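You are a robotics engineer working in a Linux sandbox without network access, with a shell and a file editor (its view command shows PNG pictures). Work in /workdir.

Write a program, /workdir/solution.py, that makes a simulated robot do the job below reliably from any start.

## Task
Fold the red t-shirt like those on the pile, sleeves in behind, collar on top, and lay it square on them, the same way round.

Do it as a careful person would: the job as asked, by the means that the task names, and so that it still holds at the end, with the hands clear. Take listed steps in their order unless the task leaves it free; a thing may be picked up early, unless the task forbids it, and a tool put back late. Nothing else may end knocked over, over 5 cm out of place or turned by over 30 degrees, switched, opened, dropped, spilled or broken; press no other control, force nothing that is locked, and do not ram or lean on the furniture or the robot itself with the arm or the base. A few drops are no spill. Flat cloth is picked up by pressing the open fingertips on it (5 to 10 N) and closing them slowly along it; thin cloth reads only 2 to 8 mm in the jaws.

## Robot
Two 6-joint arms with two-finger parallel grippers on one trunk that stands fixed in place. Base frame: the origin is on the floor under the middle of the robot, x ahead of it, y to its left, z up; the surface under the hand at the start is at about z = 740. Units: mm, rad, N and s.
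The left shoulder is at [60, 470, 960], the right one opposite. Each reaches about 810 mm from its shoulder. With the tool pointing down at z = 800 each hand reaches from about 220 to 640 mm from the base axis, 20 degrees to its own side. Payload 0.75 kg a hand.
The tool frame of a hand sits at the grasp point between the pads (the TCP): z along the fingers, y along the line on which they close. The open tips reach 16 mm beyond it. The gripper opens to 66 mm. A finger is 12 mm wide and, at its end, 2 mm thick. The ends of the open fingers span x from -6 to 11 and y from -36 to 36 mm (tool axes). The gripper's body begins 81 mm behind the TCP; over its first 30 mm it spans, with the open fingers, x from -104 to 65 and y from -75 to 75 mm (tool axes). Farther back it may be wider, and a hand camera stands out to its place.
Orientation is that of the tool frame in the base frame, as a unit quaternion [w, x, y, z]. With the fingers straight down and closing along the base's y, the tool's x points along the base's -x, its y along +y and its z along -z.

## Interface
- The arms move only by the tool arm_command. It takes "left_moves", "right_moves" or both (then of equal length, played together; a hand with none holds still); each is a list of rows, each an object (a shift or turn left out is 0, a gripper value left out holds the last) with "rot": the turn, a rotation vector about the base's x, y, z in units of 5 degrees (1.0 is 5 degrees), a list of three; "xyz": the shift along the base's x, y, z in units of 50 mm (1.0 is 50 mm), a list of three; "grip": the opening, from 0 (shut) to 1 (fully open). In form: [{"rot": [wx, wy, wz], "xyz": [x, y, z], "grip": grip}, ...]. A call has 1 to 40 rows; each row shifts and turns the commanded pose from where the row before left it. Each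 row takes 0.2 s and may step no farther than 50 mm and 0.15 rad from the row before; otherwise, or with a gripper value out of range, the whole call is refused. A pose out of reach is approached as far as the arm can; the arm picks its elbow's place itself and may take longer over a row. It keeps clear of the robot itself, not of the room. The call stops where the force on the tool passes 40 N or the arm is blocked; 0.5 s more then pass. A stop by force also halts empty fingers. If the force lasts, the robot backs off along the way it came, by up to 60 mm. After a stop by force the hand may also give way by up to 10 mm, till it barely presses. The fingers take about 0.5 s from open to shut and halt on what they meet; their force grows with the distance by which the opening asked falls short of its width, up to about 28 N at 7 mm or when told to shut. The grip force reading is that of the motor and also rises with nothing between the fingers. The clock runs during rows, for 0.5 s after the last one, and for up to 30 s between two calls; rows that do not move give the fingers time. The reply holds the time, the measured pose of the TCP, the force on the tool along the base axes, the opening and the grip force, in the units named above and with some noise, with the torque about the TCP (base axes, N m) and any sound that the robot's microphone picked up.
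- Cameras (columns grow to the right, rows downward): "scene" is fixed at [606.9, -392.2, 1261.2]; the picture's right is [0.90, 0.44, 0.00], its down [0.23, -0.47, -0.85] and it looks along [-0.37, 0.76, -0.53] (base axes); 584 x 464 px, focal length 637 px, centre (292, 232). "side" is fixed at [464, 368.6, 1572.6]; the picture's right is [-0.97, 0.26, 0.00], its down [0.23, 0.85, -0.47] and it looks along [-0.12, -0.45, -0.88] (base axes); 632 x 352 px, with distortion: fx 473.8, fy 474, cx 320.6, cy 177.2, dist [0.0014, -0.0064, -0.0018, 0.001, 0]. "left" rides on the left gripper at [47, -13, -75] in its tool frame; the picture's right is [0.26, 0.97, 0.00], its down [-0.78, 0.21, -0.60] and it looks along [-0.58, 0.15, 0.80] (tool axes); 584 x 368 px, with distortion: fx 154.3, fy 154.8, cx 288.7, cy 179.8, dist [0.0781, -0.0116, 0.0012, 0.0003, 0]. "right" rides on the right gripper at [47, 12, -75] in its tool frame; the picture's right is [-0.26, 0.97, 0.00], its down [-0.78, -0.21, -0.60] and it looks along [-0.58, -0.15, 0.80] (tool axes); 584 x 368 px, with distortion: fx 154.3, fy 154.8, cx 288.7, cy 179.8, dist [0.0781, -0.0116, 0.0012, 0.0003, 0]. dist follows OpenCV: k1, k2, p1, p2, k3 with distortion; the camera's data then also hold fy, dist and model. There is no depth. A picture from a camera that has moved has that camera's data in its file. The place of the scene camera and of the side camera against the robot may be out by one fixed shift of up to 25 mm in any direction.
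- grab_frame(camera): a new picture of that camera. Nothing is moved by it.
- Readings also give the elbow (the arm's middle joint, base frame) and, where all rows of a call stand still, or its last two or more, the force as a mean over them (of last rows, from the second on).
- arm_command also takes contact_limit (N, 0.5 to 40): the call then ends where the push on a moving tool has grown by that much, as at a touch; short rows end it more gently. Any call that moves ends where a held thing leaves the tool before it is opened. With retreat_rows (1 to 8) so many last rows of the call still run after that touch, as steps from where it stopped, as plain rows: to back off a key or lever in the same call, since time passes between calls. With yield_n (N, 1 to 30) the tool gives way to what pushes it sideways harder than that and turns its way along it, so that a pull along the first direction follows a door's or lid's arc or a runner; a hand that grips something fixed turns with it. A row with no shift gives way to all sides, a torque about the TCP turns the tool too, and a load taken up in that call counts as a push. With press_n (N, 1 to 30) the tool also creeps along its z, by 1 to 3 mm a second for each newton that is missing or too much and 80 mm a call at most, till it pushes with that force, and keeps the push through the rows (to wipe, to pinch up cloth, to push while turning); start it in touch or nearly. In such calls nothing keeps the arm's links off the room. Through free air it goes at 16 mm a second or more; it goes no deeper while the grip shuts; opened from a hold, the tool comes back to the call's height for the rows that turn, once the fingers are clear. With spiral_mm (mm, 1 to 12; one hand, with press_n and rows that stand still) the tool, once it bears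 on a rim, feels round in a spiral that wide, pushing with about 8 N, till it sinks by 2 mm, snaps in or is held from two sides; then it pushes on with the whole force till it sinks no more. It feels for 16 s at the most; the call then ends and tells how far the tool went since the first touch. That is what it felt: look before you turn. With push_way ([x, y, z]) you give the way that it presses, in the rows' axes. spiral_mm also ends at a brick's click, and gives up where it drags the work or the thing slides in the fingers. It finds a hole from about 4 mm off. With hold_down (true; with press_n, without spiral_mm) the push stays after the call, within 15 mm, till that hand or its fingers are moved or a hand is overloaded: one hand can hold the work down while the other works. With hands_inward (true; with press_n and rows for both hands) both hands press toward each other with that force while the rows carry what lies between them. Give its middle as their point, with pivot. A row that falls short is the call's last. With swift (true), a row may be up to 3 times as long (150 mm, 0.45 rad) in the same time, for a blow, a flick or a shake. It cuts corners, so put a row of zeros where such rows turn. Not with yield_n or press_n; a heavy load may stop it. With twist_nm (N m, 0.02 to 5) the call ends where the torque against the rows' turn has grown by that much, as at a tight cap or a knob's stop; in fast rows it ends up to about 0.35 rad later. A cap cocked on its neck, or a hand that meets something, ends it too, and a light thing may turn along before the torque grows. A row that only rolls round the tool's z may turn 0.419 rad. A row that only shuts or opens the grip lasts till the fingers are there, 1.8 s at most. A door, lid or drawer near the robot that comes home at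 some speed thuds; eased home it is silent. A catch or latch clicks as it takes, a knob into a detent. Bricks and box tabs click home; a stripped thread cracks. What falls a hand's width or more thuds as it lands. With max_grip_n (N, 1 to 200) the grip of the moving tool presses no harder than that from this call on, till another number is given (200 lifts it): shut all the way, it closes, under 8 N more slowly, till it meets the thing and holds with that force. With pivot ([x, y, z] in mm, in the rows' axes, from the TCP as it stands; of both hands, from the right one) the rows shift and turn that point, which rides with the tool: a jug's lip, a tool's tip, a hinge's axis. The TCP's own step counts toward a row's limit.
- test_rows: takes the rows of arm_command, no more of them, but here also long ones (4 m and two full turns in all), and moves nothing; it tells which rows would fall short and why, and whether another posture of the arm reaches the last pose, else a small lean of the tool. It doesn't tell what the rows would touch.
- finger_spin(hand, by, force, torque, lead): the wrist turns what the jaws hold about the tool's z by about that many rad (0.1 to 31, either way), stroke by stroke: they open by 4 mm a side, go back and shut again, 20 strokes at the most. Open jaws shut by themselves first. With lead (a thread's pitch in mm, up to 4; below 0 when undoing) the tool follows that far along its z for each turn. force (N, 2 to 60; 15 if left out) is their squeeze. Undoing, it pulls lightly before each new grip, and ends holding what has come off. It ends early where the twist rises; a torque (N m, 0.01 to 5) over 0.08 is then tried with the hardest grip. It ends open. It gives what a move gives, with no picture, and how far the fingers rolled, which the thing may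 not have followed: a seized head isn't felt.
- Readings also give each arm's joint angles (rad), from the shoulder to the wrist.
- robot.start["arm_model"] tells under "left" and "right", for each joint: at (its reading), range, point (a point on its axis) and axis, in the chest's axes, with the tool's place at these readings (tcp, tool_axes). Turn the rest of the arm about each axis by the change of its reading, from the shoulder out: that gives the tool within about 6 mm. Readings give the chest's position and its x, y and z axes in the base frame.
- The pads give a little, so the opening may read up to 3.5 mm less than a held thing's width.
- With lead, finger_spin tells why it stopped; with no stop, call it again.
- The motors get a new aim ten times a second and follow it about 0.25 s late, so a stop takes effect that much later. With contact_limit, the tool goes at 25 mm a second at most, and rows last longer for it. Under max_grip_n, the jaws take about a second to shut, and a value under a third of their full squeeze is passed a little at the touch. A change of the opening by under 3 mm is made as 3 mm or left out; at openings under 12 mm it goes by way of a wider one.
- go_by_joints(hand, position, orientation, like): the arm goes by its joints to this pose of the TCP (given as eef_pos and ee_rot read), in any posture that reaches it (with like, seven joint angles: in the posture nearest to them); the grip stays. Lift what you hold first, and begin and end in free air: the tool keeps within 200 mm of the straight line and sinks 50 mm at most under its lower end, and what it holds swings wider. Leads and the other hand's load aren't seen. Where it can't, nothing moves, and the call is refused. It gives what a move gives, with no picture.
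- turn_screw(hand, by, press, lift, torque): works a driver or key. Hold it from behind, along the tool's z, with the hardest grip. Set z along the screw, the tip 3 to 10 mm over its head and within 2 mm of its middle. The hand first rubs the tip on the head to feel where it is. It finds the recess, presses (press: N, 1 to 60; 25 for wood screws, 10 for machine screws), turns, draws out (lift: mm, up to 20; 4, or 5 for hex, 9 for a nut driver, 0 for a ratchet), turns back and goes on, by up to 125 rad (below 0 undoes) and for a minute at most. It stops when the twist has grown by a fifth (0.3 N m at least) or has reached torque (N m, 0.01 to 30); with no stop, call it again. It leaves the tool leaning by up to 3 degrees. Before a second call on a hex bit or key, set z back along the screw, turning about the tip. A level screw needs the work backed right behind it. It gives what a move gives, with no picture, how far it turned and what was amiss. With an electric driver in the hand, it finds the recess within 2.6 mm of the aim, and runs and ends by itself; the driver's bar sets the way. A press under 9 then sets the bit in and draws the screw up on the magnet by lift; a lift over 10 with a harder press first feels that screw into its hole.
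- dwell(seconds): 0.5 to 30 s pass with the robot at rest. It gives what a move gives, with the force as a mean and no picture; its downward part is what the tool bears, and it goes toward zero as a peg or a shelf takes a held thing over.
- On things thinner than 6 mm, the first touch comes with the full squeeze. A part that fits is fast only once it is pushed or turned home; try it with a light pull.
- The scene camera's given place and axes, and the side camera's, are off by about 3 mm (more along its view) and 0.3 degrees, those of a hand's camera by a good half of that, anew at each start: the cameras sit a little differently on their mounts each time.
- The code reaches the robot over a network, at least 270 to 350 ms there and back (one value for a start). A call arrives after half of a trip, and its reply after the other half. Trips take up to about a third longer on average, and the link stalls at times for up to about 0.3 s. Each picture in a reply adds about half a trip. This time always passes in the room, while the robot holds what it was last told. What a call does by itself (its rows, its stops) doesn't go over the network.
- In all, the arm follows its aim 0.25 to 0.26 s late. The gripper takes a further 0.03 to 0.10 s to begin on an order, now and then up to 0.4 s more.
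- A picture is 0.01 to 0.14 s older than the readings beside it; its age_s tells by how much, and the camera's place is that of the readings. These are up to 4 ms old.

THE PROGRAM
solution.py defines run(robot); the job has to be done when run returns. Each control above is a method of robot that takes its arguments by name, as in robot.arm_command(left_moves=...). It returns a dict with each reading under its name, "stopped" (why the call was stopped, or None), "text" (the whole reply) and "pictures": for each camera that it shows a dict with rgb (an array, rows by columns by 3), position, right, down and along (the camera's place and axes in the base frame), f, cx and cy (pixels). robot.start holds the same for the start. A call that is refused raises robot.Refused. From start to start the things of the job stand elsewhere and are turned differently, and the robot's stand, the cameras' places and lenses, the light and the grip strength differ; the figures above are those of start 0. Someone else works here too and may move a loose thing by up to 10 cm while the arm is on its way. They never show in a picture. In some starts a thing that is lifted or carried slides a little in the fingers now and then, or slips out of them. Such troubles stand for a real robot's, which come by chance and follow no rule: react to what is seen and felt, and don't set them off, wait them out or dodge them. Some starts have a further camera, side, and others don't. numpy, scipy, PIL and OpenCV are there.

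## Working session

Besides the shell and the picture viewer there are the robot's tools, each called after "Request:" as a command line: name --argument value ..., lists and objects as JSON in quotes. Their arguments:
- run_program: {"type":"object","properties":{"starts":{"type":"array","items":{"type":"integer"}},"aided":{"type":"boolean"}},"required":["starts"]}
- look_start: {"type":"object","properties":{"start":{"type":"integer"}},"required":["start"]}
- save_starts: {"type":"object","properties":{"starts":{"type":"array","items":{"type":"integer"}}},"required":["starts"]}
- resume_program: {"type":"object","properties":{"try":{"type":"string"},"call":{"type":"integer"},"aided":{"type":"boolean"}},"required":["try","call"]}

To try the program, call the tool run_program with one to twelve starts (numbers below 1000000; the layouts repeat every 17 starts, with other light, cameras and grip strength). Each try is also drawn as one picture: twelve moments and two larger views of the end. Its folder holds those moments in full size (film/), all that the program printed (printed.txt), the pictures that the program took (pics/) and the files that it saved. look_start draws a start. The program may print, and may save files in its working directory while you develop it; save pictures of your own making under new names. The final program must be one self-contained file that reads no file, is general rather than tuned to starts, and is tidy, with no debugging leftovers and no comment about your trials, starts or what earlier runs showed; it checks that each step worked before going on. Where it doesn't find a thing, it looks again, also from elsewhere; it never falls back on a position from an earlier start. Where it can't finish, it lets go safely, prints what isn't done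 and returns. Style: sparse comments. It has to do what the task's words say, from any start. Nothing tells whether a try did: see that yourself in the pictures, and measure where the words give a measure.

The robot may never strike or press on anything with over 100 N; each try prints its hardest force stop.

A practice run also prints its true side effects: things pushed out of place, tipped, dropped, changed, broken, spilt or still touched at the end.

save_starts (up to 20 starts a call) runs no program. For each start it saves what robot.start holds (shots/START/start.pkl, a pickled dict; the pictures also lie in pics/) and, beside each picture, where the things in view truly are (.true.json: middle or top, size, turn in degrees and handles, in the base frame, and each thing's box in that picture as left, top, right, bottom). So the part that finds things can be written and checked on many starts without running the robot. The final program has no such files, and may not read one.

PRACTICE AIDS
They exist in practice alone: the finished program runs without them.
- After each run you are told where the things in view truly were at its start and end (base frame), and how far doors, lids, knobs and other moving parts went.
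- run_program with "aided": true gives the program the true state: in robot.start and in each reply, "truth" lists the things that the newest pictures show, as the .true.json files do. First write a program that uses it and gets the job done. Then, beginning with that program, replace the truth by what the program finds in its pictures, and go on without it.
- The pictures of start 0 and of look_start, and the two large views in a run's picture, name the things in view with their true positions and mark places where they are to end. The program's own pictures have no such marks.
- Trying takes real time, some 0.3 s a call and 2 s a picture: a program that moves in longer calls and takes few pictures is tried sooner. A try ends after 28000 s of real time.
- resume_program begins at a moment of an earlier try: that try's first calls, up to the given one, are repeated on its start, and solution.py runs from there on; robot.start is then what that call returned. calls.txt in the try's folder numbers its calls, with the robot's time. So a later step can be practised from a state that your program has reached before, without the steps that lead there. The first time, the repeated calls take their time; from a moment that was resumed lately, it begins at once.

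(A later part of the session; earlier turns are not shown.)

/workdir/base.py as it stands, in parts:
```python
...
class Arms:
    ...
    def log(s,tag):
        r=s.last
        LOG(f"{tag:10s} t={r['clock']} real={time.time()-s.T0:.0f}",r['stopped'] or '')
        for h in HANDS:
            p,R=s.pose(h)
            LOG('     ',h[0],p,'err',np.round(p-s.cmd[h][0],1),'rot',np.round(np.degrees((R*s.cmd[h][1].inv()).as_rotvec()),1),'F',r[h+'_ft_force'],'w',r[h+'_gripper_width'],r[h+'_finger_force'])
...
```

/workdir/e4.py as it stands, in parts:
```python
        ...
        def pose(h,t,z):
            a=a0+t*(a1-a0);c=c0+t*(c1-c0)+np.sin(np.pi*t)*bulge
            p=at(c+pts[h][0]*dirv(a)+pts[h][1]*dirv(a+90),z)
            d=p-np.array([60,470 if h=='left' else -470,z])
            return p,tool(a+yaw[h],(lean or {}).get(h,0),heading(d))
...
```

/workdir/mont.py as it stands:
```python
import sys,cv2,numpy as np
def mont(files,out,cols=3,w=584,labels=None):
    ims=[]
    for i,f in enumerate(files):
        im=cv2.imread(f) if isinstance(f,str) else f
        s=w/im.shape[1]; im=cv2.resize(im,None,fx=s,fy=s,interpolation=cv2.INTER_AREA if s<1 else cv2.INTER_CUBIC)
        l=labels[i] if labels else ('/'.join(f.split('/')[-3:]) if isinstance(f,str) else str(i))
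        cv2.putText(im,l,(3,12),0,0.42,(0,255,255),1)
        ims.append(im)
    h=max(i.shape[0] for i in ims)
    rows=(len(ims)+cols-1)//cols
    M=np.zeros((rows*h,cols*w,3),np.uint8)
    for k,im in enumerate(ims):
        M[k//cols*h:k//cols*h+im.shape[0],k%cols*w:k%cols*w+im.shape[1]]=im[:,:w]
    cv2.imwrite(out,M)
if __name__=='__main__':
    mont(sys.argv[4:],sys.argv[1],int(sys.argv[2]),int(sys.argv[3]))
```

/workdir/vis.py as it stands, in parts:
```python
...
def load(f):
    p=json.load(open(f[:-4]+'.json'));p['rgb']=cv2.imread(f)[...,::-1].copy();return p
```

View /workdir/v/a.png

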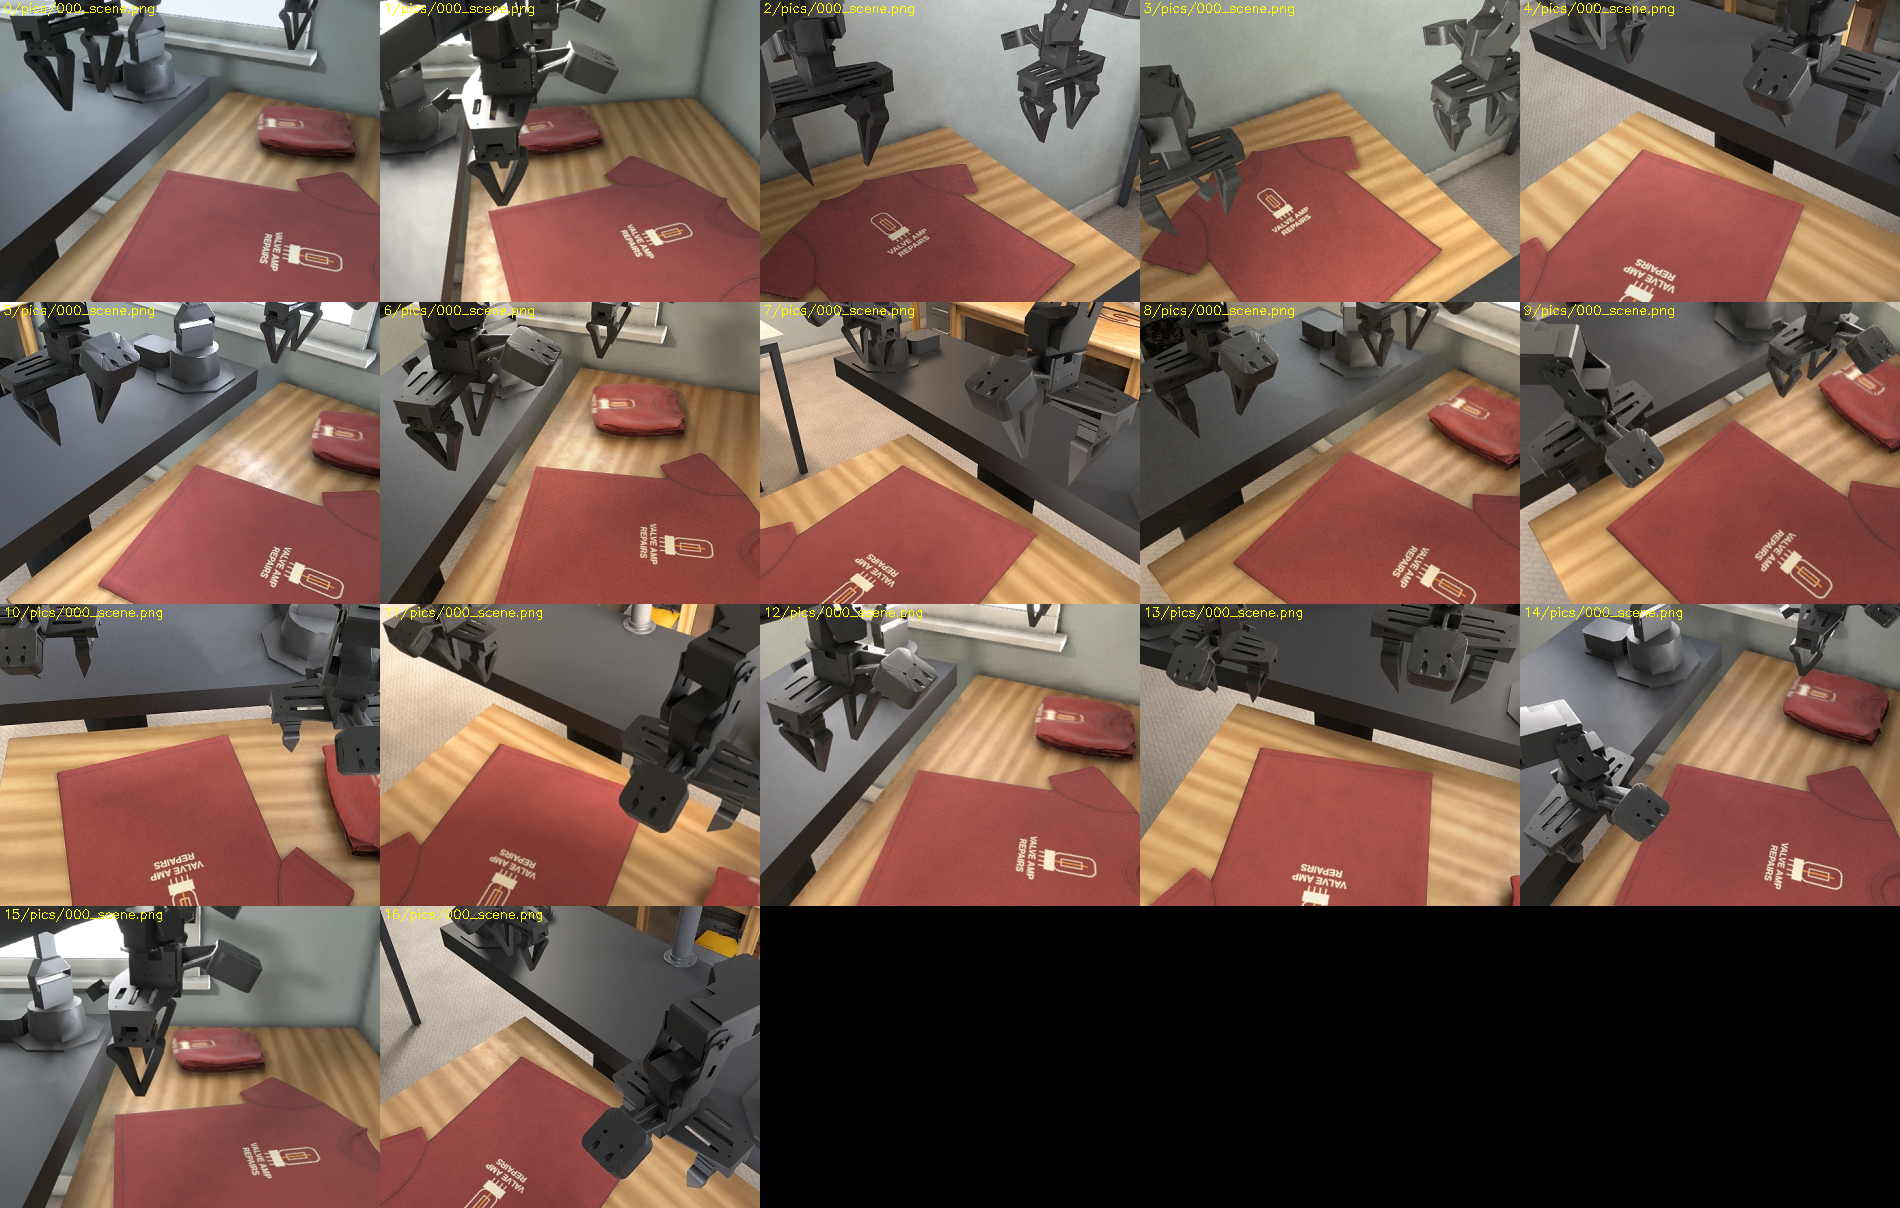

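```bash
cd /workdir; cat > p_head.py <<'E'
import cv2
import numpy as np
from scipy.spatial.transform import Rotation as Rot, Slerp

TABLE = 740.
HANDS = ('left', 'right')
UP = np.array([0., 0., 1.])


def way(deg):
    return np.array([np.cos(np.radians(deg)), np.sin(np.radians(deg))])


def heading(d):
    return np.degrees(np.arctan2(d[1], d[0]))


def wrap(deg):
    return (deg + 180) % 360 - 180


def at(p, z):
    return np.array([p[0], p[1], z], float)


def to_base(points, pose):
    """pose is x, y, heading; points are (along, to the left)."""
    return np.asarray(points, float) @ np.array([way(pose[2]), way(pose[2] + 90)]) + pose[:2]


def to_own(points, pose):
    return (np.asarray(points, float) - pose[:2]) @ np.array([way(pose[2]), way(pose[2] + 90)]).T


E
cat > p_seg.py <<'E'
def disc(n):
    return cv2.getStructuringElement(cv2.MORPH_ELLIPSE, (n, n))


def filled(mask, least):
    out = np.zeros_like(mask)
    for c in cv2.findContours(mask, cv2.RETR_EXTERNAL, cv2.CHAIN_APPROX_NONE)[0]:
        if cv2.contourArea(c) >= least:
            cv2.drawContours(out, [c], 0, 1, -1)
    return out


def segment(rgb):
    """Masks of red cloth, of the print on it and of the bare table."""
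    f = cv2.GaussianBlur(rgb.astype('f4'), (0, 0), .7) + 6
    hue = np.dstack([np.log(f[..., 0] / f[..., 1]), np.log(f[..., 1] / f[..., 2])])
    a, b = hue[..., 0], hue[..., 1]
    lit = f.max(2) > 40
    seed = cv2.morphologyEx((lit & (a - b > .33) & (a > .33)).astype('u1'), cv2.MORPH_OPEN, disc(5))
    none = np.zeros_like(seed)
    if seed.sum() < 200:
        return none, none, none
    red = np.median(hue[seed > 0], 0)
    ring = (cv2.dilate(seed, disc(31)) > cv2.dilate(filled(seed, 0), disc(7))) & lit & (b > red[1] + .14)
    if ring.sum() < 100:
        return none, none, none
    wood = np.median(hue[ring], 0)
    share = (hue - wood) @ (red - wood) / ((red - wood) @ (red - wood))
    cloth = cv2.morphologyEx((lit & (share > .5)).astype('u1'), cv2.MORPH_OPEN, disc(3))
    whole = filled(cloth, 150)
    pale = f[..., 1] > 1.55 * np.median(f[..., 1][seed > 0])
    ink = ((cv2.morphologyEx(whole, cv2.MORPH_CLOSE, disc(9)) > 0) & (share < .5) & pale).astype('u1')
    warm = a + b - wood.sum()
    bare = cv2.morphologyEx((lit & (warm > -.2) & (b > wood[1] - .13) & (whole == 0)).astype('u1'),
                            cv2.MORPH_OPEN, disc(3))
    count, label = cv2.connectedComponents(cv2.morphologyEx(bare | whole, cv2.MORPH_CLOSE, disc(5)))
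    bare &= np.isin(label, label[cv2.erode(seed, disc(5)) > 0]).astype('u1')
    return whole, ink, bare


E
cat > t_seg.py <<'E'
exec(open('p_head.py').read()+open('p_seg.py').read())
import sys
from mont import mont
ims=[]
for f in sys.argv[2:]:
    im=cv2.imread(f);c,i,b=segment(im[...,::-1]);o=im.copy()
    o[b>0]=o[b>0]*.6+np.array([0,100,0]);o[c>0]=o[c>0]*.6+np.array([100,0,0]);o[i>0]=(0,255,255)
    ims.append(o)
mont(ims,'v/a.png',int(sys.argv[1]),1800//int(sys.argv[1]),labels=[f[-28:] for f in sys.argv[2:]])
E
python3 t_seg.py 5 $(./pk 6 7,11,16,6,10,15 left 1) $(./pk 7 12,13,5,1,0,14 left 1) $(./pk 6 7,11,16,6,10,15 right 1) $(./pk 7 12,13,5,1,0,14 right 1) shots/13/pics/*side.png shots/{2,5,7,13,16}/pics/*scene.png
```

```text
(no output)
```

View /workdir/v/a.png

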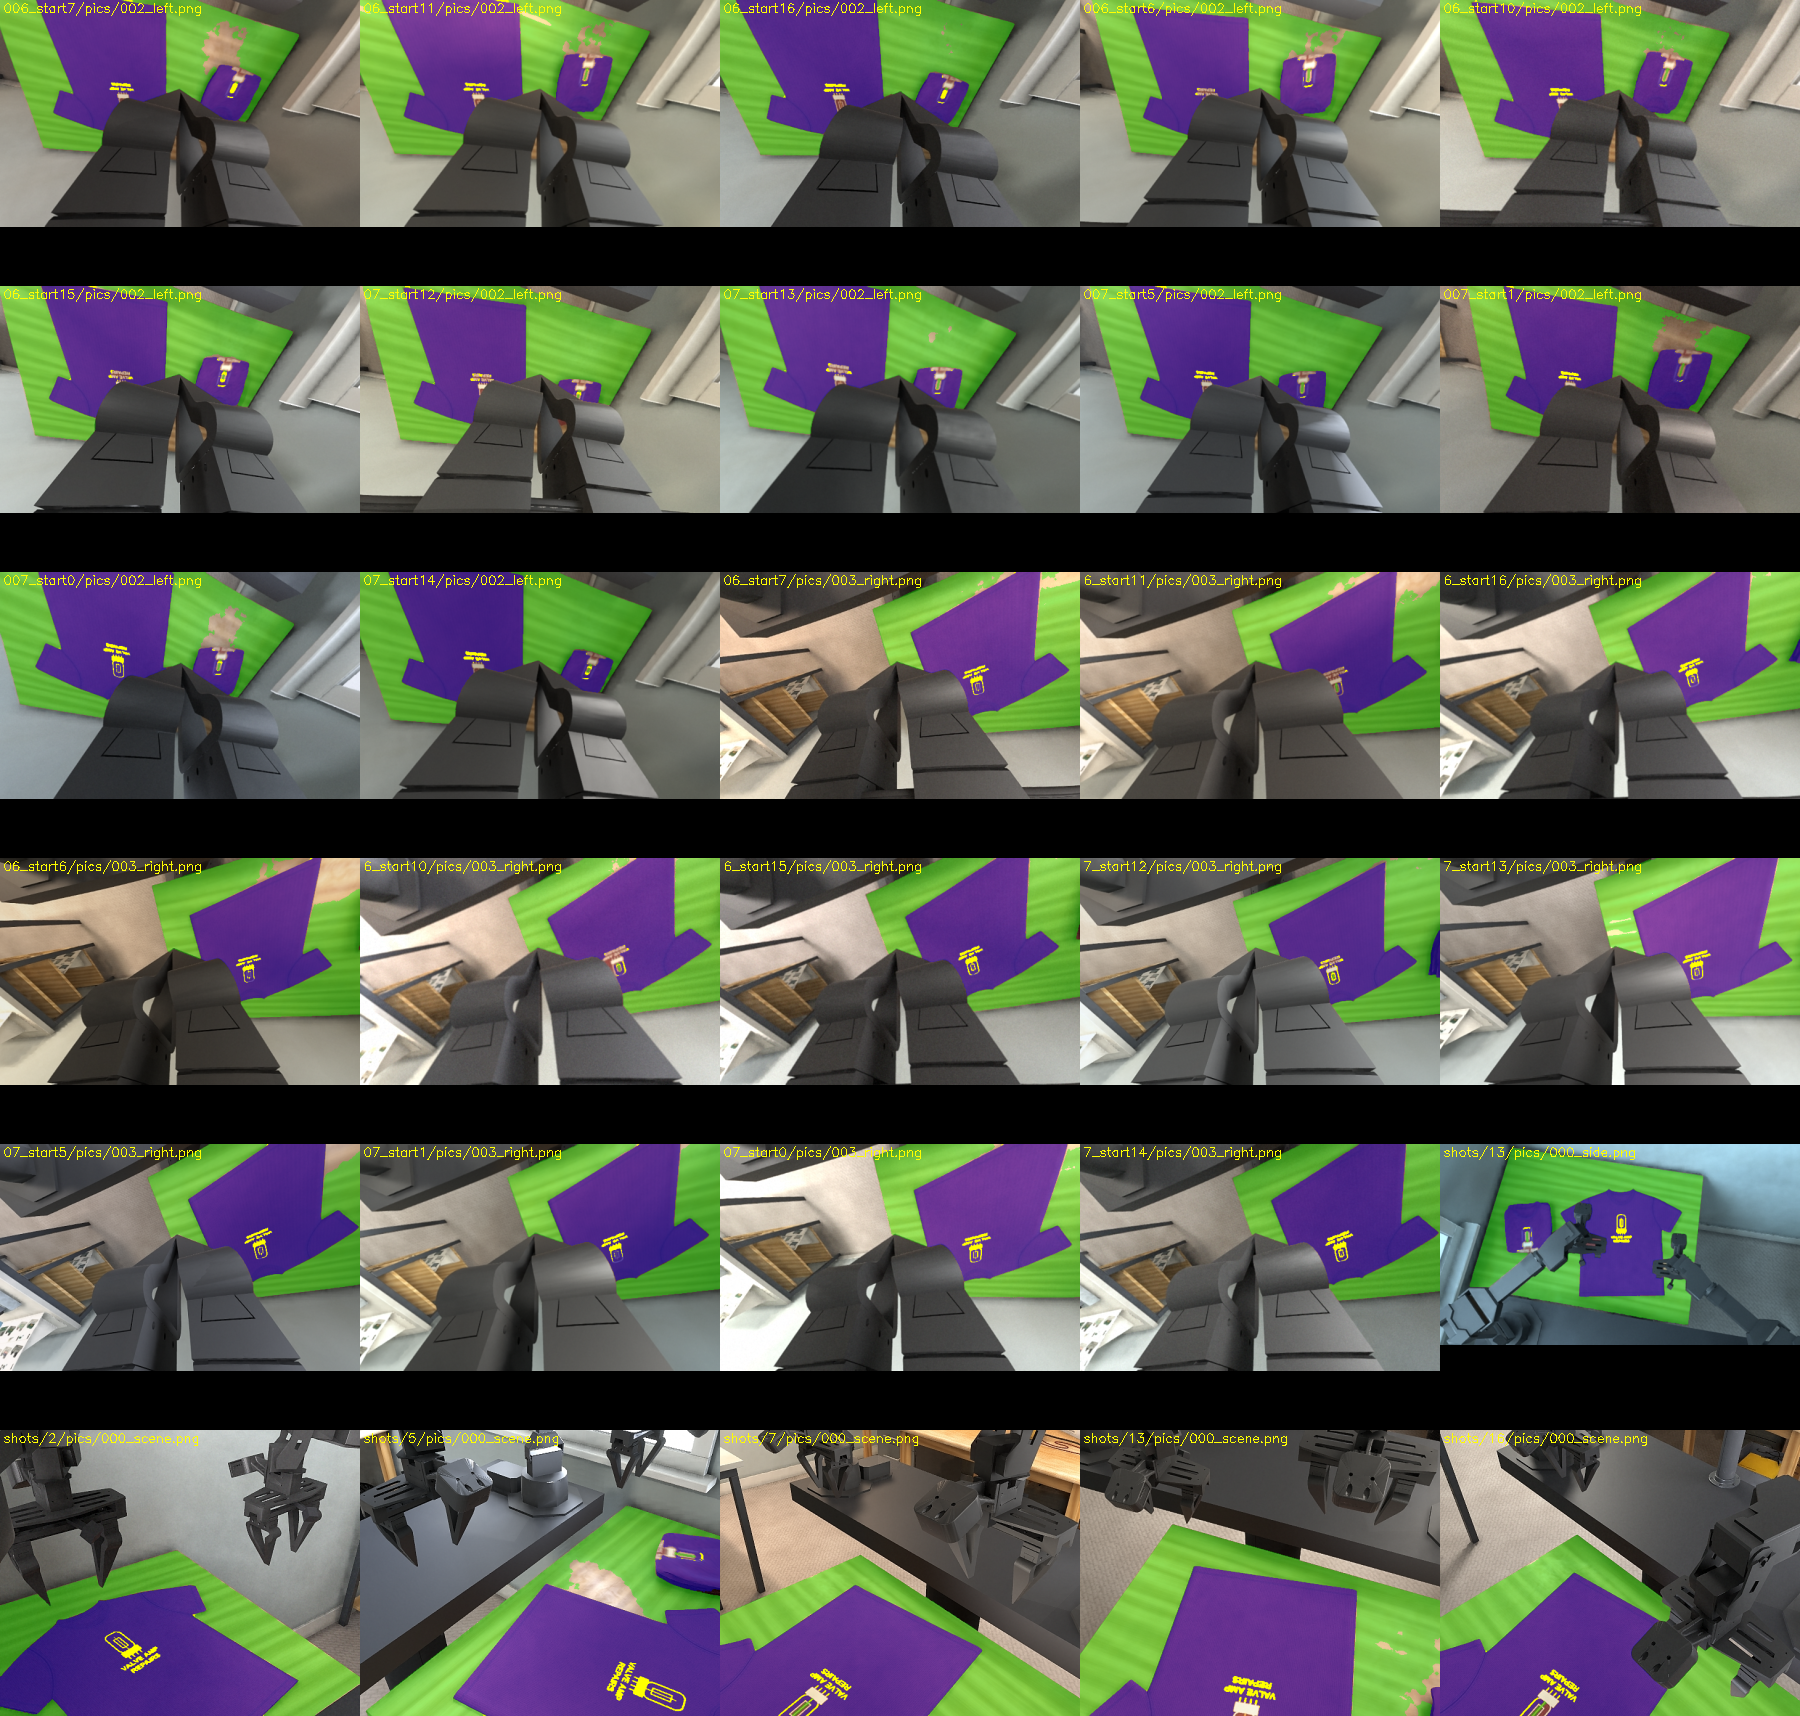

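```bash
cd /workdir; python3 - <<'E'
s=open('p_seg.py').read()
s=s.replace("""    pale = f[..., 1] > 1.55 * np.median(f[..., 1][seed > 0])
    ink = ((cv2.morphologyEx(whole, cv2.MORPH_CLOSE, disc(9)) > 0) & (share < .5) & pale).astype('u1')
    warm = a + b - wood.sum()
    bare = cv2.morphologyEx((lit & (warm > -.2) & (b > wood[1] - .13) & (whole == 0)).astype('u1'),
                            cv2.MORPH_OPEN, disc(3))
""","""    woody = lit & (a + b > wood.sum() - .2) & (b > wood[1] - .13)
    pale = (f[..., 1] > 1.5 * np.median(f[..., 1][seed > 0])) & (share < .5)
    enclosed = cv2.morphologyEx(whole, cv2.MORPH_CLOSE, disc(25)) > 0
    cream = cv2.morphologyEx((enclosed & pale & ~woody).astype('u1'), cv2.MORPH_OPEN, disc(3))
    whole = filled(whole | cream, 150)
    ink = whole & pale
    bare = cv2.morphologyEx((woody & (whole == 0)).astype('u1'), cv2.MORPH_OPEN, disc(3))
""")
open('p_seg.py','w').write(s)
E
cat > p_view.py <<'E'
def border(mask, keep, step=4):
    """Points of the mask's outline where `keep` holds, away from the picture's rim."""
    out = [np.zeros((0, 2))]
    for c in cv2.findContours(mask, cv2.RETR_EXTERNAL, cv2.CHAIN_APPROX_NONE)[0]:
        c = c[:, 0]
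        if len(c) > 40:
            t = (np.roll(c, -3, 0) - np.roll(c, 3, 0)).astype(float)
            normal = np.c_[-t[:, 1], t[:, 0]] / (np.hypot(*t.T)[:, None] + 1e-9)
            ok = keep[c[:, 1], c[:, 0]] & (c > 2).all(1) & (c < np.array(mask.shape[::-1]) - 3).all(1)
            out.append((c + .5 * normal)[ok][::step])
    return np.vstack(out)


def outside(points, polygon):
    """Signed distance from an anticlockwise polygon, positive outside."""
    e = np.roll(polygon, -1, 0) - polygon
    x, y = points[:, :1] - polygon[:, 0], points[:, 1:] - polygon[:, 1]
    t = np.clip((x * e[:, 0] + y * e[:, 1]) / ((e * e).sum(1) + 1e-9), 0, 1)
    dist = np.sqrt(((x - t * e[:, 0]) ** 2 + (y - t * e[:, 1]) ** 2).min(1))
    crossed = ((y < 0) != (y < e[:, 1])) & ((x * e[:, 1] - y * e[:, 0]) * e[:, 1] < 0)
    return np.where(crossed.sum(1) % 2, -dist, dist)


class View:
    """One picture, as rays; `slip` is the camera's turn (degrees) and shift from where it is read."""

    def __init__(self, camera, picture):
        self.camera = camera
        self.origin = np.array(picture['position'], float)
        u, _, v = np.linalg.svd([picture['right'], picture['down'], picture['along']])
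        self.axes = u @ v
        f = picture['f']
        self.lens = np.array([[f, 0, picture['cx']], [0, picture.get('fy', f), picture['cy']], [0, 0, 1.]])
        self.dist = np.array(picture.get('dist', [0] * 5), float)
        self.slip = np.zeros(6)
        self.cloth, self.ink, self.bare = segment(np.asarray(picture['rgb']))
        step = 4 if camera in HANDS else 7
        self.edge = self.rays(border(self.cloth, cv2.dilate(self.bare, disc(7)) > 0, step))
        top = cv2.morphologyEx(self.bare | self.cloth, cv2.MORPH_CLOSE, disc(5))
        rim = self.rays(border(top, cv2.dilate(self.cloth, disc(9)) == 0, step))
        if len(rim) > 10:
            flat = lambda d: (d @ self.axes.T)[:, :2] / (d @ self.axes[2])[:, None] * f
            every = flat(self.rays(border(top, np.ones_like(top, bool), 1))).astype('f4')
            rim = rim[outside(flat(rim), cv2.convexHull(every)[:, 0].astype(float)) > -5]
        self.rim = rim[rim[:, 2] < -.25]

    def rays(self, pixels):
        if not len(pixels):
            return np.zeros((0, 3))
        n = cv2.undistortPointsIter(pixels.reshape(-1, 1, 2).astype(float), self.lens, self.dist,
                                    None, None, (cv2.TERM_CRITERIA_COUNT, 25, 0))[:, 0]
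        d = np.c_[n, np.ones(len(n))] @ self.axes
        return d / np.linalg.norm(d, axis=1)[:, None]

    def land(self, rays, z, slip=None):
        slip = self.slip if slip is None else slip
        d = rays @ Rot.from_rotvec(np.radians(slip[:3])).as_matrix().T
        o = self.origin + slip[3:]
        return o[:2] + d[:, :2] * ((z - o[2]) / np.minimum(d[:, 2], -.02))[:, None]

    def scale(self, rays):
        """Pixels to the millimetre where these rays land."""
        return min(self.lens[0, 0], 250) * np.abs(rays[:, 2]) ** 1.5 / (self.origin[2] - TABLE)

    def sample(self, image, points, z):
        """The image at these places; 0 where they are out of sight."""
        d = np.dstack([points, np.full(points.shape[:2], z)]) - self.origin - self.slip[3:]
        d = d @ Rot.from_rotvec(np.radians(self.slip[:3])).as_matrix() @ self.axes.T
        x, y = (d[..., i] / np.maximum(d[..., 2], 1e-3) for i in (0, 1))
        r = np.minimum(x * x + y * y, 6)
        k1, k2, p1, p2, k3 = self.dist
        s = 1 + r * (k1 + r * (k2 + r * k3))
        u = (x * s + 2 * p1 * x * y + p2 * (r + 2 * x * x)) * self.lens[0, 0] + self.lens[0, 2]
        v = (y * s + 2 * p2 * x * y + p1 * (r + 2 * y * y)) * self.lens[1, 1] + self.lens[1, 2]
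        return cv2.remap(image.astype('f4'), np.where(r < 5.5, u, -9).astype('f4'), v.astype('f4'), cv2.INTER_LINEAR)


def solve(values, priors, terms, widths):
    """Robust Gauss-Newton. values: name -> array; priors: name -> (mean, spread); terms: (function, names)."""
    index, size = {}, 0
    for name in priors:
        index[name] = np.arange(size, size + len(values[name]))
        size += len(values[name])
    for width in widths:
        lhs, rhs = np.zeros((size, size)), np.zeros(size)
        for name, (mean, spread) in priors.items():
            weight = 1 / np.asarray(spread, float) ** 2
            lhs[index[name], index[name]] += weight
            rhs[index[name]] += weight * (mean - values[name])
        for function, names in terms:
            args = [values[n] for n in names]
            r = function(*args)
            free = [(i, j) for i, n in enumerate(names) if n in priors for j in range(len(args[i]))]
            if not len(r) or not free:
                continue
            slope = np.array([function(*args[:i], args[i] + .05 * np.eye(len(args[i]))[j], *args[i + 1:]) - r
                              for i, j in free]) / .05
            where = np.array([index[names[i]][j] for i, j in free])
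            weighted = slope / (1 + (r / width) ** 2) ** 2 / max(width, 2) ** 2
            lhs[np.ix_(where, where)] += weighted @ slope.T
            rhs[where] -= weighted @ r
        step = np.linalg.solve(lhs, rhs)
        for name in priors:
            values[name] = values[name] + step[index[name]]
    return values


E
cat > t_cal.py <<'E'
exec(''.join(open(f).read() for f in('p_head.py','p_seg.py','p_view.py')))
from vis import load
import glob,sys
np.set_printoptions(suppress=True,precision=1,linewidth=200)
HALF=np.array([(0,182),(291,182),(281,217),(387,274),(460,151),(484,72),(501,56),(487,28),(484,0)],float)
TPL=np.vstack([HALF*[1,-1],HALF[::-1][1:]])
SH=to_base(TPL,np.array([258,86.5,10.1]));TB=np.array([[178,-198],[865,-198],[865,735],[178,735.]])
def fit(v,sp):
    e=v.edge[(np.abs(outside(v.land(v.edge,742),SH))<70)&(v.land(v.edge,742)[:,1]<450)]
    T=[(lambda s:outside(v.land(e,742,s),SH)*v.scale(e),['s']),(lambda s:outside(v.land(v.rim,740,s),TB)*v.scale(v.rim),['s'])]
    v.slip=solve({'s':np.zeros(6)},{'s':(0,sp)},T,[30,20,12,8,5,3,2,2,1.5,1.5])['s']
    return e,np.median(np.abs(T[0][0](v.slip))),np.median(np.abs(T[1][0](v.slip)))
if __name__=='__main__':
  A=[];B=[]
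  for s in range(17):
    out=f'{s:2d}'
    for cam in('scene','side'):
        v=View(cam,load(glob.glob(f'shots/{s}/pics/*_{cam}.png')[0]));e,m,m2=fit(v,[.3]*3+[15]*3);A.append(v.land(e,742));B.append(v.land(v.rim,740))
        out+=f'  {cam} {v.slip} {m:.1f} {m2:.1f}'
    print(out)
  Q=to_own(np.vstack(A),np.array([258,86.5,10.1]))
  im=np.full((1100,1200,3),255,'u1')
  for q in Q: cv2.circle(im,(int(600-2*q[1]),int(1050-2*q[0])),1,(0,0,200))
  cv2.polylines(im,[np.c_[600-2*TPL[:,1],1050-2*TPL[:,0]].astype('i4')],True,(0,150,0));cv2.imwrite('v/a.png',im)
  B=np.vstack(B)
  for i,(ax,v) in enumerate([(0,178),(0,865),(1,-198),(1,735)]): k=np.abs(B[:,ax]-v)<15;print(v,k.sum(),np.percentile(B[k,ax],[25,50,75]) if k.any() else '')
E
python3 t_cal.py
```

```text
 0  scene [-0.4  0.1  0.1 -1.5  0.9  6.2] 0.9 0.7  side [-0.   0.2 -0.1 -3.2 -4.4  0.7] 1.5 0.4
 1  scene [-0.1  0.1  0.   2.4 11.5  2.9] 0.3 0.3  side [-0.1  0.3 -0.  -2.2 -2.  -0. ] 1.3 0.3
 2  scene [  0.2   0.   -0.1  13.7 -12.7   6.7] 0.5 1.3  side [ 0.2  0.2  0.3  3.  -5.2 15.6] 0.8 0.8
 3  scene [ 0.2 -0.1 -0.1  8.1  3.6  4.1] 0.7 1.6  side [0.1 0.1 0.3 0.3 9.4 3.8] 0.6 0.7
 4  scene [ 0.3  0.2  0.1 -3.9 -5.7  7.5] 0.8 0.7  side [-0.2  0.2 -0.   1.1 -6.1  0.7] 1.5 0.3
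 5  scene [ -0.2   0.1   0.  -10.6  -4.4   5.7] 2.5 0.2  side [-0.1  0.3 -0.1  5.5 -6.8  4.5] 1.1 0.6
 6  scene [-0.4  0.1  0.  -5.6 -3.5 19.8] 1.7 0.4  side [-0.1  0.2  0.4  1.5  7.3  5.9] 0.8 1.1
 7  scene [  0.3   0.3   0.2 -13.6  -8.9  18.3] 1.5 0.5  side [-0.1  0.2  0.3 -0.8 -3.7  5.1] 1.3 0.6
 8  scene [-0.1  0.1  0.1 -8.7 -1.6  4.7] 2.4 0.3  side [ 0.   0.1  0.2 -3.2 -4.7  4.1] 0.9 0.8
 9  scene [ 0.   0.2 -0.1  1.2 -0.9  8.8] 1.3 0.9  side [-0.1  0.2 -0.1  8.2 -1.5 -0.2] 1.3 0.2
10  scene [-0.   0.1 -0.2  8.   0.5  5.8] 0.4 1.1  side [-0.1  0.2 -0.1  8.1  0.5  0.2] 1.1 0.9
11  scene [ 0.2  0.1  0.1  7.2 -5.   6.6] 0.7 0.8  side [-0.1  0.3  0.2 10.4  0.   1.1] 1.2 0.6
12  scene [-0.4  0.2  0.  -2.6 15.1 17.3] 1.2 0.6  side [-0.1  0.3 -0.1  6.1  7.2  1.7] 1.3 0.7
13  scene [ 0.3  0.2  0.1 -0.5 -1.5 10.1] 0.8 0.7  side [ 0.1 -0.   0.1  7.3  7.3  1.2] 1.5 0.2
14  scene [-0.2  0.   0.1  7.2  3.2 21.4] 0.8 0.8  side [0.1 0.1 0.  1.3 0.4 3.4] 1.9 0.4
15  scene [-0.2  0.  -0.1  8.5 -4.4 21.9] 0.3 1.4  side [-0.2  0.3  0.  13.5 -2.5  3. ] 1.1 0.3
16  scene [ 0.1  0.1  0.1  2.  -2.6 19.7] 0.6 0.6  side [-0.1  0.3  0.2 12.5  0.8  3.8] 1.1 0.8
178 1097 [179.8 181.4 183.1]
865 705 [866.4 868.5 870.2]
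-198 854 [-199.9 -198.5 -197.2]
735 342 [735.1 736.5 738.2]
```

View /workdir/v/a.png

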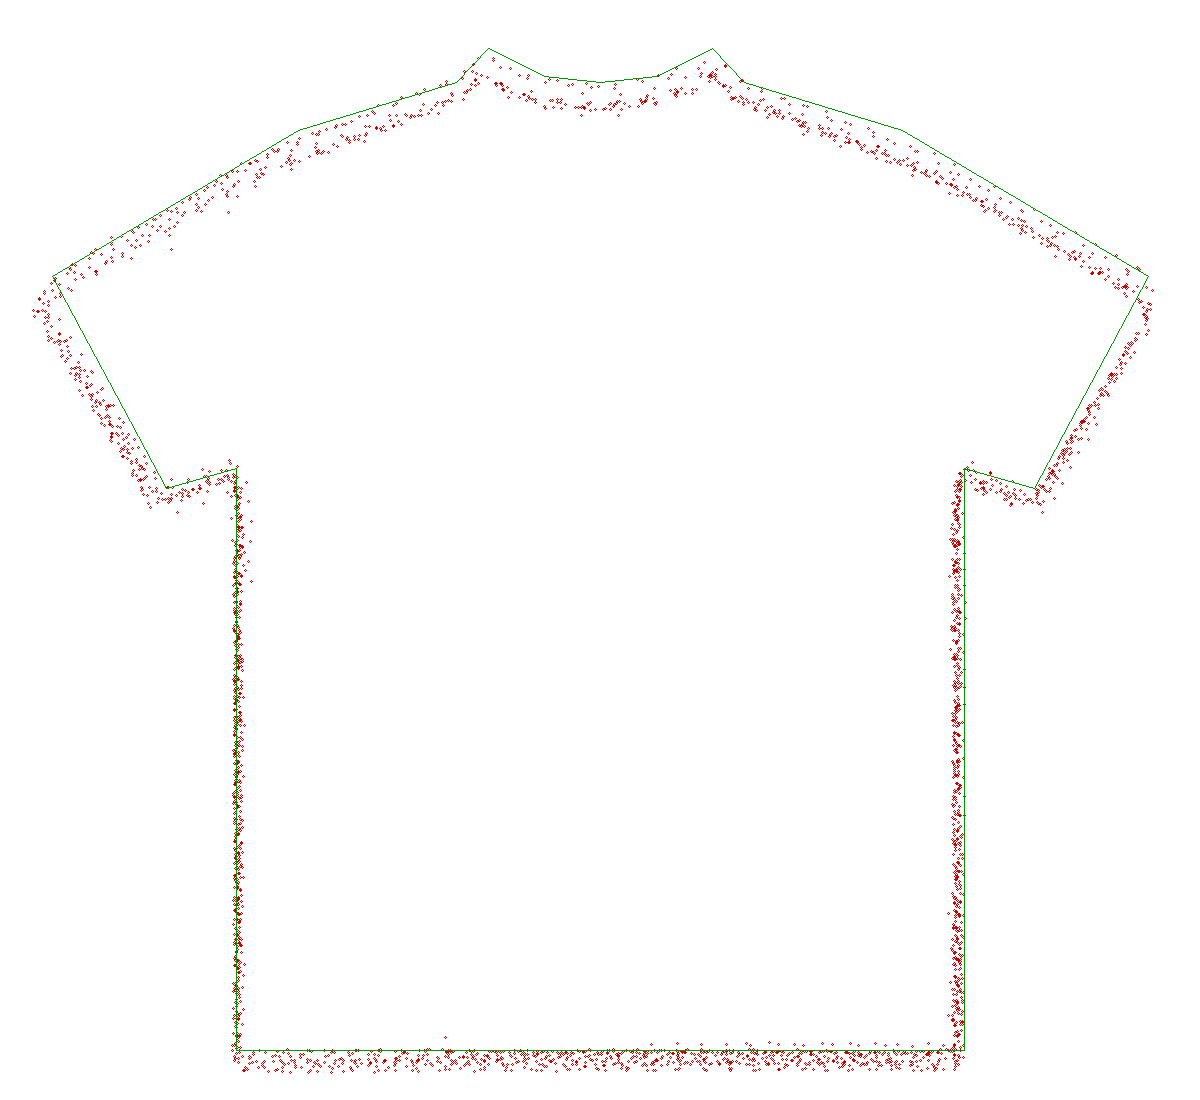

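```bash
cd /workdir; cat > t_cal2.py <<'E'
exec(open('t_cal.py').read().split("if __name__")[0])
V={'half':HALF.ravel().copy(),'tb':np.array([178,865,-198,735.]),'pose':np.array([258,86.5,10.1])}
PR={'half':(V['half'].copy(),[.1,8]+[8]*15+[.01]),'tb':(V['tb'].copy(),10),'pose':(V['pose'].copy(),[5,5,1])}
T=[]
def tpl(h): h=h.reshape(-1,2);return np.vstack([h*[1,-1],h[::-1][1:]])
def tb(t): return np.array([[t[0],t[2]],[t[1],t[2]],[t[1],t[3]],[t[0],t[3]]])
vs=[]
for s in range(17):
  for cam in('scene','side'):
    v=View(cam,load(glob.glob(f'shots/{s}/pics/*_{cam}.png')[0]));e,m,m2=fit(v,[.3]*3+[15]*3);n=f'{cam}{s}';vs.append((n,v,e))
    V[n]=v.slip;PR[n]=(0,[.2]*3+[10]*3)
    T+=[(lambda s,h,p,v=v,e=e:outside(v.land(e,742,s),to_base(tpl(h),p))*v.scale(e),[n,'half','pose']),(lambda s,t,v=v:outside(v.land(v.rim,738,s),tb(t))*v.scale(v.rim),[n,'tb'])]
solve(V,PR,T,[4,3,2,2,1.5,1.5,1.5,1.5])
print(V['half'].reshape(-1,2),V['tb'],V['pose'])
for s in range(17): print(s,V[f'scene{s}'],V[f'side{s}'])
print(np.mean([V[n] for n,v,e in vs],0))
Q=to_own(np.vstack([v.land(e,742,V[n]) for n,v,e in vs]),V['pose']);TPL=tpl(V['half'])
im=np.full((1100,1200,3),255,'u1')
for q in Q: cv2.circle(im,(int(600-2*q[1]),int(1050-2*q[0])),1,(0,0,200))
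cv2.polylines(im,[np.c_[600-2*TPL[:,1],1050-2*TPL[:,0]].astype('i4')],True,(0,150,0));cv2.imwrite('v/a.png',cv2.resize(im,None,fx=.7,fy=.7,interpolation=cv2.INTER_AREA))
E
python3 t_cal2.py
```

```text
[[  0.  179.1]
 [290.1 179.3]
 [275.5 218.8]
 [376.9 280.6]
 [449.5 153.4]
 [480.2  69.8]
 [492.1  57.9]
 [479.6  31.7]
 [476.1  -0. ]] [ 185.   874.2 -199.5  739.2] [255.9  87.4  10.1]
0 [-0.1  0.   0.  -3.9  3.1 -2.5] [-0.1  0.  -0.1 -1.4 -3.6 -0.4]
1 [ 0.   0.   0.  -5.5  7.1  2.1] [ 0.  -0.  -0.1 -7.8 -4.   1.6]
2 [  0.   -0.   -0.1   7.9 -11.1   3.5] [-0.1  0.  -0.  -1.3 -3.7  7.7]
3 [ 0.  -0.1  0.   3.6  4.8  0.4] [ 0.1  0.   0.  -2.8  8.2 -6.3]
4 [ 0.1  0.   0.  -6.2 -6.2 -0.7] [-0.  -0.  -0.   0.2 -8.2  2.6]
5 [-0.1  0.1 -0.  -6.9  0.   1.4] [-0.  -0.  -0.1  0.1 -7.7  6.1]
6 [-0.   0.   0.  -6.7  6.2  5.3] [ 0.  -0.   0.1  0.3  7.   2.2]
7 [  0.1   0.2   0.1 -11.5 -10.1  11.4] [ 0.  -0.1  0.  -3.4 -3.9  5.5]
8 [-0.   0.   0.  -4.6  1.7  1.7] [-0.   0.   0.  -4.6 -5.  -0.5]
9 [0.  0.  0.  0.9 1.5 4.7] [ 0.  -0.1 -0.1  4.9 -1.5  3.8]
10 [ 0.  -0.   0.1  2.   2.  -4. ] [ 0.  -0.  -0.   2.9 -1.6  1.9]
11 [-0.  -0.   0.   2.9 -6.4 -1.5] [ 0.  -0.  -0.   4.3 -1.   1.8]
12 [ 0.   0.1 -0.  -5.3 15.5  6.5] [0.  0.  0.  0.3 4.4 4.1]
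13 [-0.   0.1  0.  -2.2  0.7  4.1] [ 0.1 -0.1  0.  10.   6.5  4.3]
14 [ 0.1 -0.   0.   4.2  7.5  5.4] [0.  0.  0.  4.4 0.8 1.8]
15 [ 0.1 -0.  -0.   5.3 -0.3 12.2] [-0.  -0.1 -0.   8.2 -3.3  5.8]
16 [-0.1  0.  -0.1 -1.9 -5.7 10.9] [-0.  -0.   0.1  5.7 -0.3  4.1]
[ 0.  -0.   0.  -0.2 -0.2  3.2]
```

View /workdir/v/a.png

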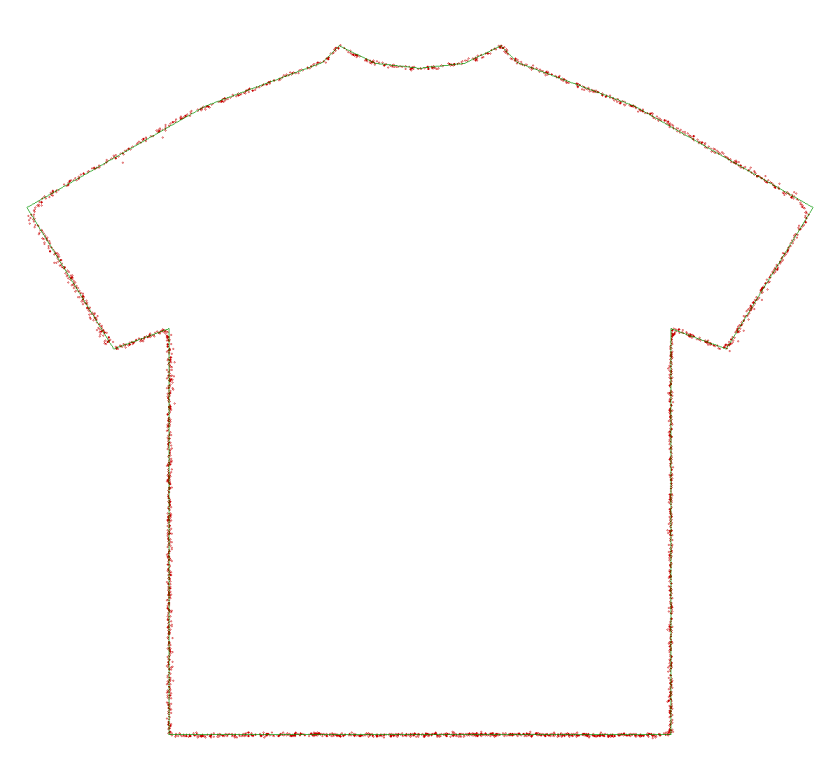

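```bash
cd /workdir; sed -i 's/^HALF=.*/HALF=np.array([(0,179),(290,179),(275,218),(376,280),(449,153),(480,70),(492,58),(480,32),(476,0)],float)/; s/^SH=.*/SH=to_base(TPL,np.array([256,87,10.1]));TB=np.array([[185,-199],[873,-199],[873,738],[185,738.]])/' t_cal.py; cat > t_cal3.py <<'E'
exec(open('t_cal.py').read().split("if __name__")[0])
E={'left':[],'right':[]}
for r,ss in((6,(7,11,16,6,10,15)),(7,(12,13,5,1,0,14))):
  for s in ss:
    for cam in HANDS:
      out=f'{s:2d} {cam[0]}'
      row=[]
      for f in sorted(glob.glob(f'runs/{r:03d}_start{s}/pics/*_{cam}.png'))[:4]:
        v=View(cam,load(f));e,m,m2=fit(v,[4]*3+[10]*3)
        off=np.array([47,-12.5 if cam=='left' else 12.5,-75]);al=np.array([-.58,.15 if cam=='left' else -.15,.8]);ri=np.array([.26 if cam=='left' else -.26,.97,0])
        R=Rot.align_vectors([v.axes[2],v.axes[0]],[al,ri])[0]
        tip=v.slip[3:]+np.cross(np.radians(v.slip[:3]),R.apply(np.array([0,0,16])-off))
        out+=f' |r{v.slip[:3]} tip{np.round(tip).astype(int)} {m:.1f}'
        row.append(np.r_[v.slip,tip])
      E[cam].append(row)
      if s in(7,11,16,6,10):print(out)
for cam in HANDS:
  e=np.array(E[cam]);print(cam,'mean\n',e.mean(0),'\nstd\n',e.std(0),'\nstd within start\n',(e-e.mean(1,keepdims=True)).std(0))
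E
python3 t_cal3.py
```

```text
 7 l |r[ 0.2 -1.1 -1. ] tip[-5 -3 -4] 0.2 |r[-0.1 -0.9 -1. ] tip[-5 -2 -6] 0.2 |r[ 0.1 -0.8 -1. ] tip[-5 -3 -4] 0.2 |r[-0.  -0.8 -1.1] tip[-3 -4 -4] 0.1
 7 r |r[ 0.8  0.8 -1. ] tip[-6  0 -5] 0.2 |r[ 0.6  0.9 -1. ] tip[-6  3 -5] 0.2 |r[ 0.6  1.4 -1. ] tip[-4  3 -9] 0.5 |r[ 0.6  1.2 -1.2] tip[-6  2 -4] 0.2
11 l |r[ 2.9 -0.4 -2.9] tip[-4  0 -4] 0.2 |r[ 2.3 -0.4 -2.5] tip[-2  1 -5] 0.1 |r[ 2.   0.8 -2.9] tip[-3  0 -4] 0.2 |r[ 2.7 -0.9 -2.5] tip[ 0  0 -5] 0.2
11 r |r[ 1.4  1.5 -0.7] tip[-4  0 -6] 0.2 |r[ 1.5  1.4 -0.2] tip[-4  1 -9] 0.2 |r[ 1.8  1.6 -0.4] tip[ -4   1 -16] 0.3 |r[ 1.8  1.5 -0.7] tip[-8  4 -8] 0.2
16 l |r[ 3.7 -1.7 -4.5] tip[-5 -2 -7] 0.2 |r[ 2.4 -1.8 -4.1] tip[-2 -1 -9] 0.1 |r[ 2.7 -0.4 -4.5] tip[-4  1 -7] 0.2 |r[ 2.9 -2.5 -4.2] tip[ 0 -2 -8] 0.2
16 r |r[ 1.2 -1.1 -2.2] tip[-5  3 -3] 0.2 |r[ 0.3 -1.  -2.3] tip[-4  6 -3] 0.2 |r[ 1.1 -0.4 -2.4] tip[-3  5 -5] 0.3 |r[ 1.3 -0.7 -2.3] tip[-6  4 -2] 0.2
 6 l |r[-2.   1.9 -1.4] tip[-5 -1 -1] 0.2 |r[-2.9  1.7 -2. ] tip[-4  0 -1] 0.2 |r[-3.3  1.  -1.6] tip[-3 -4 -3] 0.2 |r[-2.   2.2 -2. ] tip[-4  0 -1] 0.2
 6 r |r[-0.3 -1.4  4.5] tip[-1  3 -6] 0.2 |r[-0.  -1.2  4.5] tip[-2  6 -7] 0.2 |r[-0.4 -1.   4.6] tip[-2  5 -9] 0.3 |r[-0.3 -1.   4.7] tip[-5  2 -5] 0.2
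10 l |r[ 1.7  1.  -3.9] tip[-7  1  1] 0.2 |r[ 0.7  1.2 -3.7] tip[-5  2  0] 0.1 |r[ 0.2  1.8 -3.8] tip[-5 -1  0] 0.2 |r[ 1.7  0.9 -3.7] tip[-3  4 -1] 0.1
10 r |r[ 2.   0.6 -4.6] tip[-6  2 -5] 0.2 |r[ 1.4  0.2 -4.5] tip[-6  4 -6] 0.2 |r[ 2.2  0.6 -4.3] tip[ -3   5 -10] 0.4 |r[ 2.1  0.3 -4.7] tip[-6  7 -6] 0.2
left mean
 [[-0.1  0.3 -0.  -4.5 -1.6 -3.1 -5.  -1.8 -3.4]
 [-0.4  0.2 -0.2 -3.2 -0.3 -4.  -3.5 -1.1 -4.1]
 [-0.6  0.2 -0.1 -3.2 -1.5 -3.7 -3.5 -2.6 -3.9]
 [-0.3  0.3 -0.2 -2.  -0.9 -3.5 -2.6 -1.5 -3.6]] 
std
 [[2.2 1.6 3.  2.7 3.6 3.4 1.9 2.2 2.2]
 [2.1 1.5 2.8 2.4 4.1 3.9 1.4 2.2 3.1]
 [2.3 1.2 2.9 2.  2.2 2.8 0.7 2.4 2.2]
 [2.1 1.7 2.8 2.4 4.3 3.  1.8 3.2 2.2]] 
std within start
 [[0.4 0.4 0.2 1.2 0.5 0.5 0.9 0.8 0.5]
 [0.3 0.1 0.2 0.4 0.9 0.8 0.4 0.6 0.9]
 [0.5 0.9 0.1 0.7 1.6 1.  0.9 2.2 0.7]
 [0.5 0.5 0.2 1.2 1.2 0.3 0.9 1.7 0.5]]
right mean
 [[ 0.4 -0.7 -0.8 -4.4  2.9 -5.4 -3.5  2.9 -4.9]
 [ 0.1 -0.6 -0.7 -4.4  5.1 -6.4 -3.5  4.9 -6.1]
 [ 0.5 -0.2 -0.8 -3.1  4.4 -8.9 -2.4  4.6 -8.5]
 [ 0.6 -0.5 -0.8 -6.6  3.1 -5.6 -5.2  3.9 -5. ]] 
std
 [[1.5 2.4 2.9 3.5 3.7 3.2 3.1 3.2 2.1]
 [1.6 2.1 2.9 2.7 3.8 3.8 2.5 2.5 3. ]
 [1.7 2.1 2.8 2.9 3.6 3.5 3.1 2.7 3.4]
 [1.7 2.2 3.1 2.6 2.3 2.1 2.3 2.3 2.1]] 
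std within start
 [[0.3 0.2 0.3 1.4 1.2 1.5 1.1 1.2 1.2]
 [0.4 0.1 0.2 1.1 0.9 1.4 0.5 0.7 1. ]
 [0.1 0.1 0.2 1.  0.9 1.4 0.7 0.7 1.4]
 [0.2 0.1 0.3 1.7 1.6 1.9 1.2 1.6 0.6]]
```

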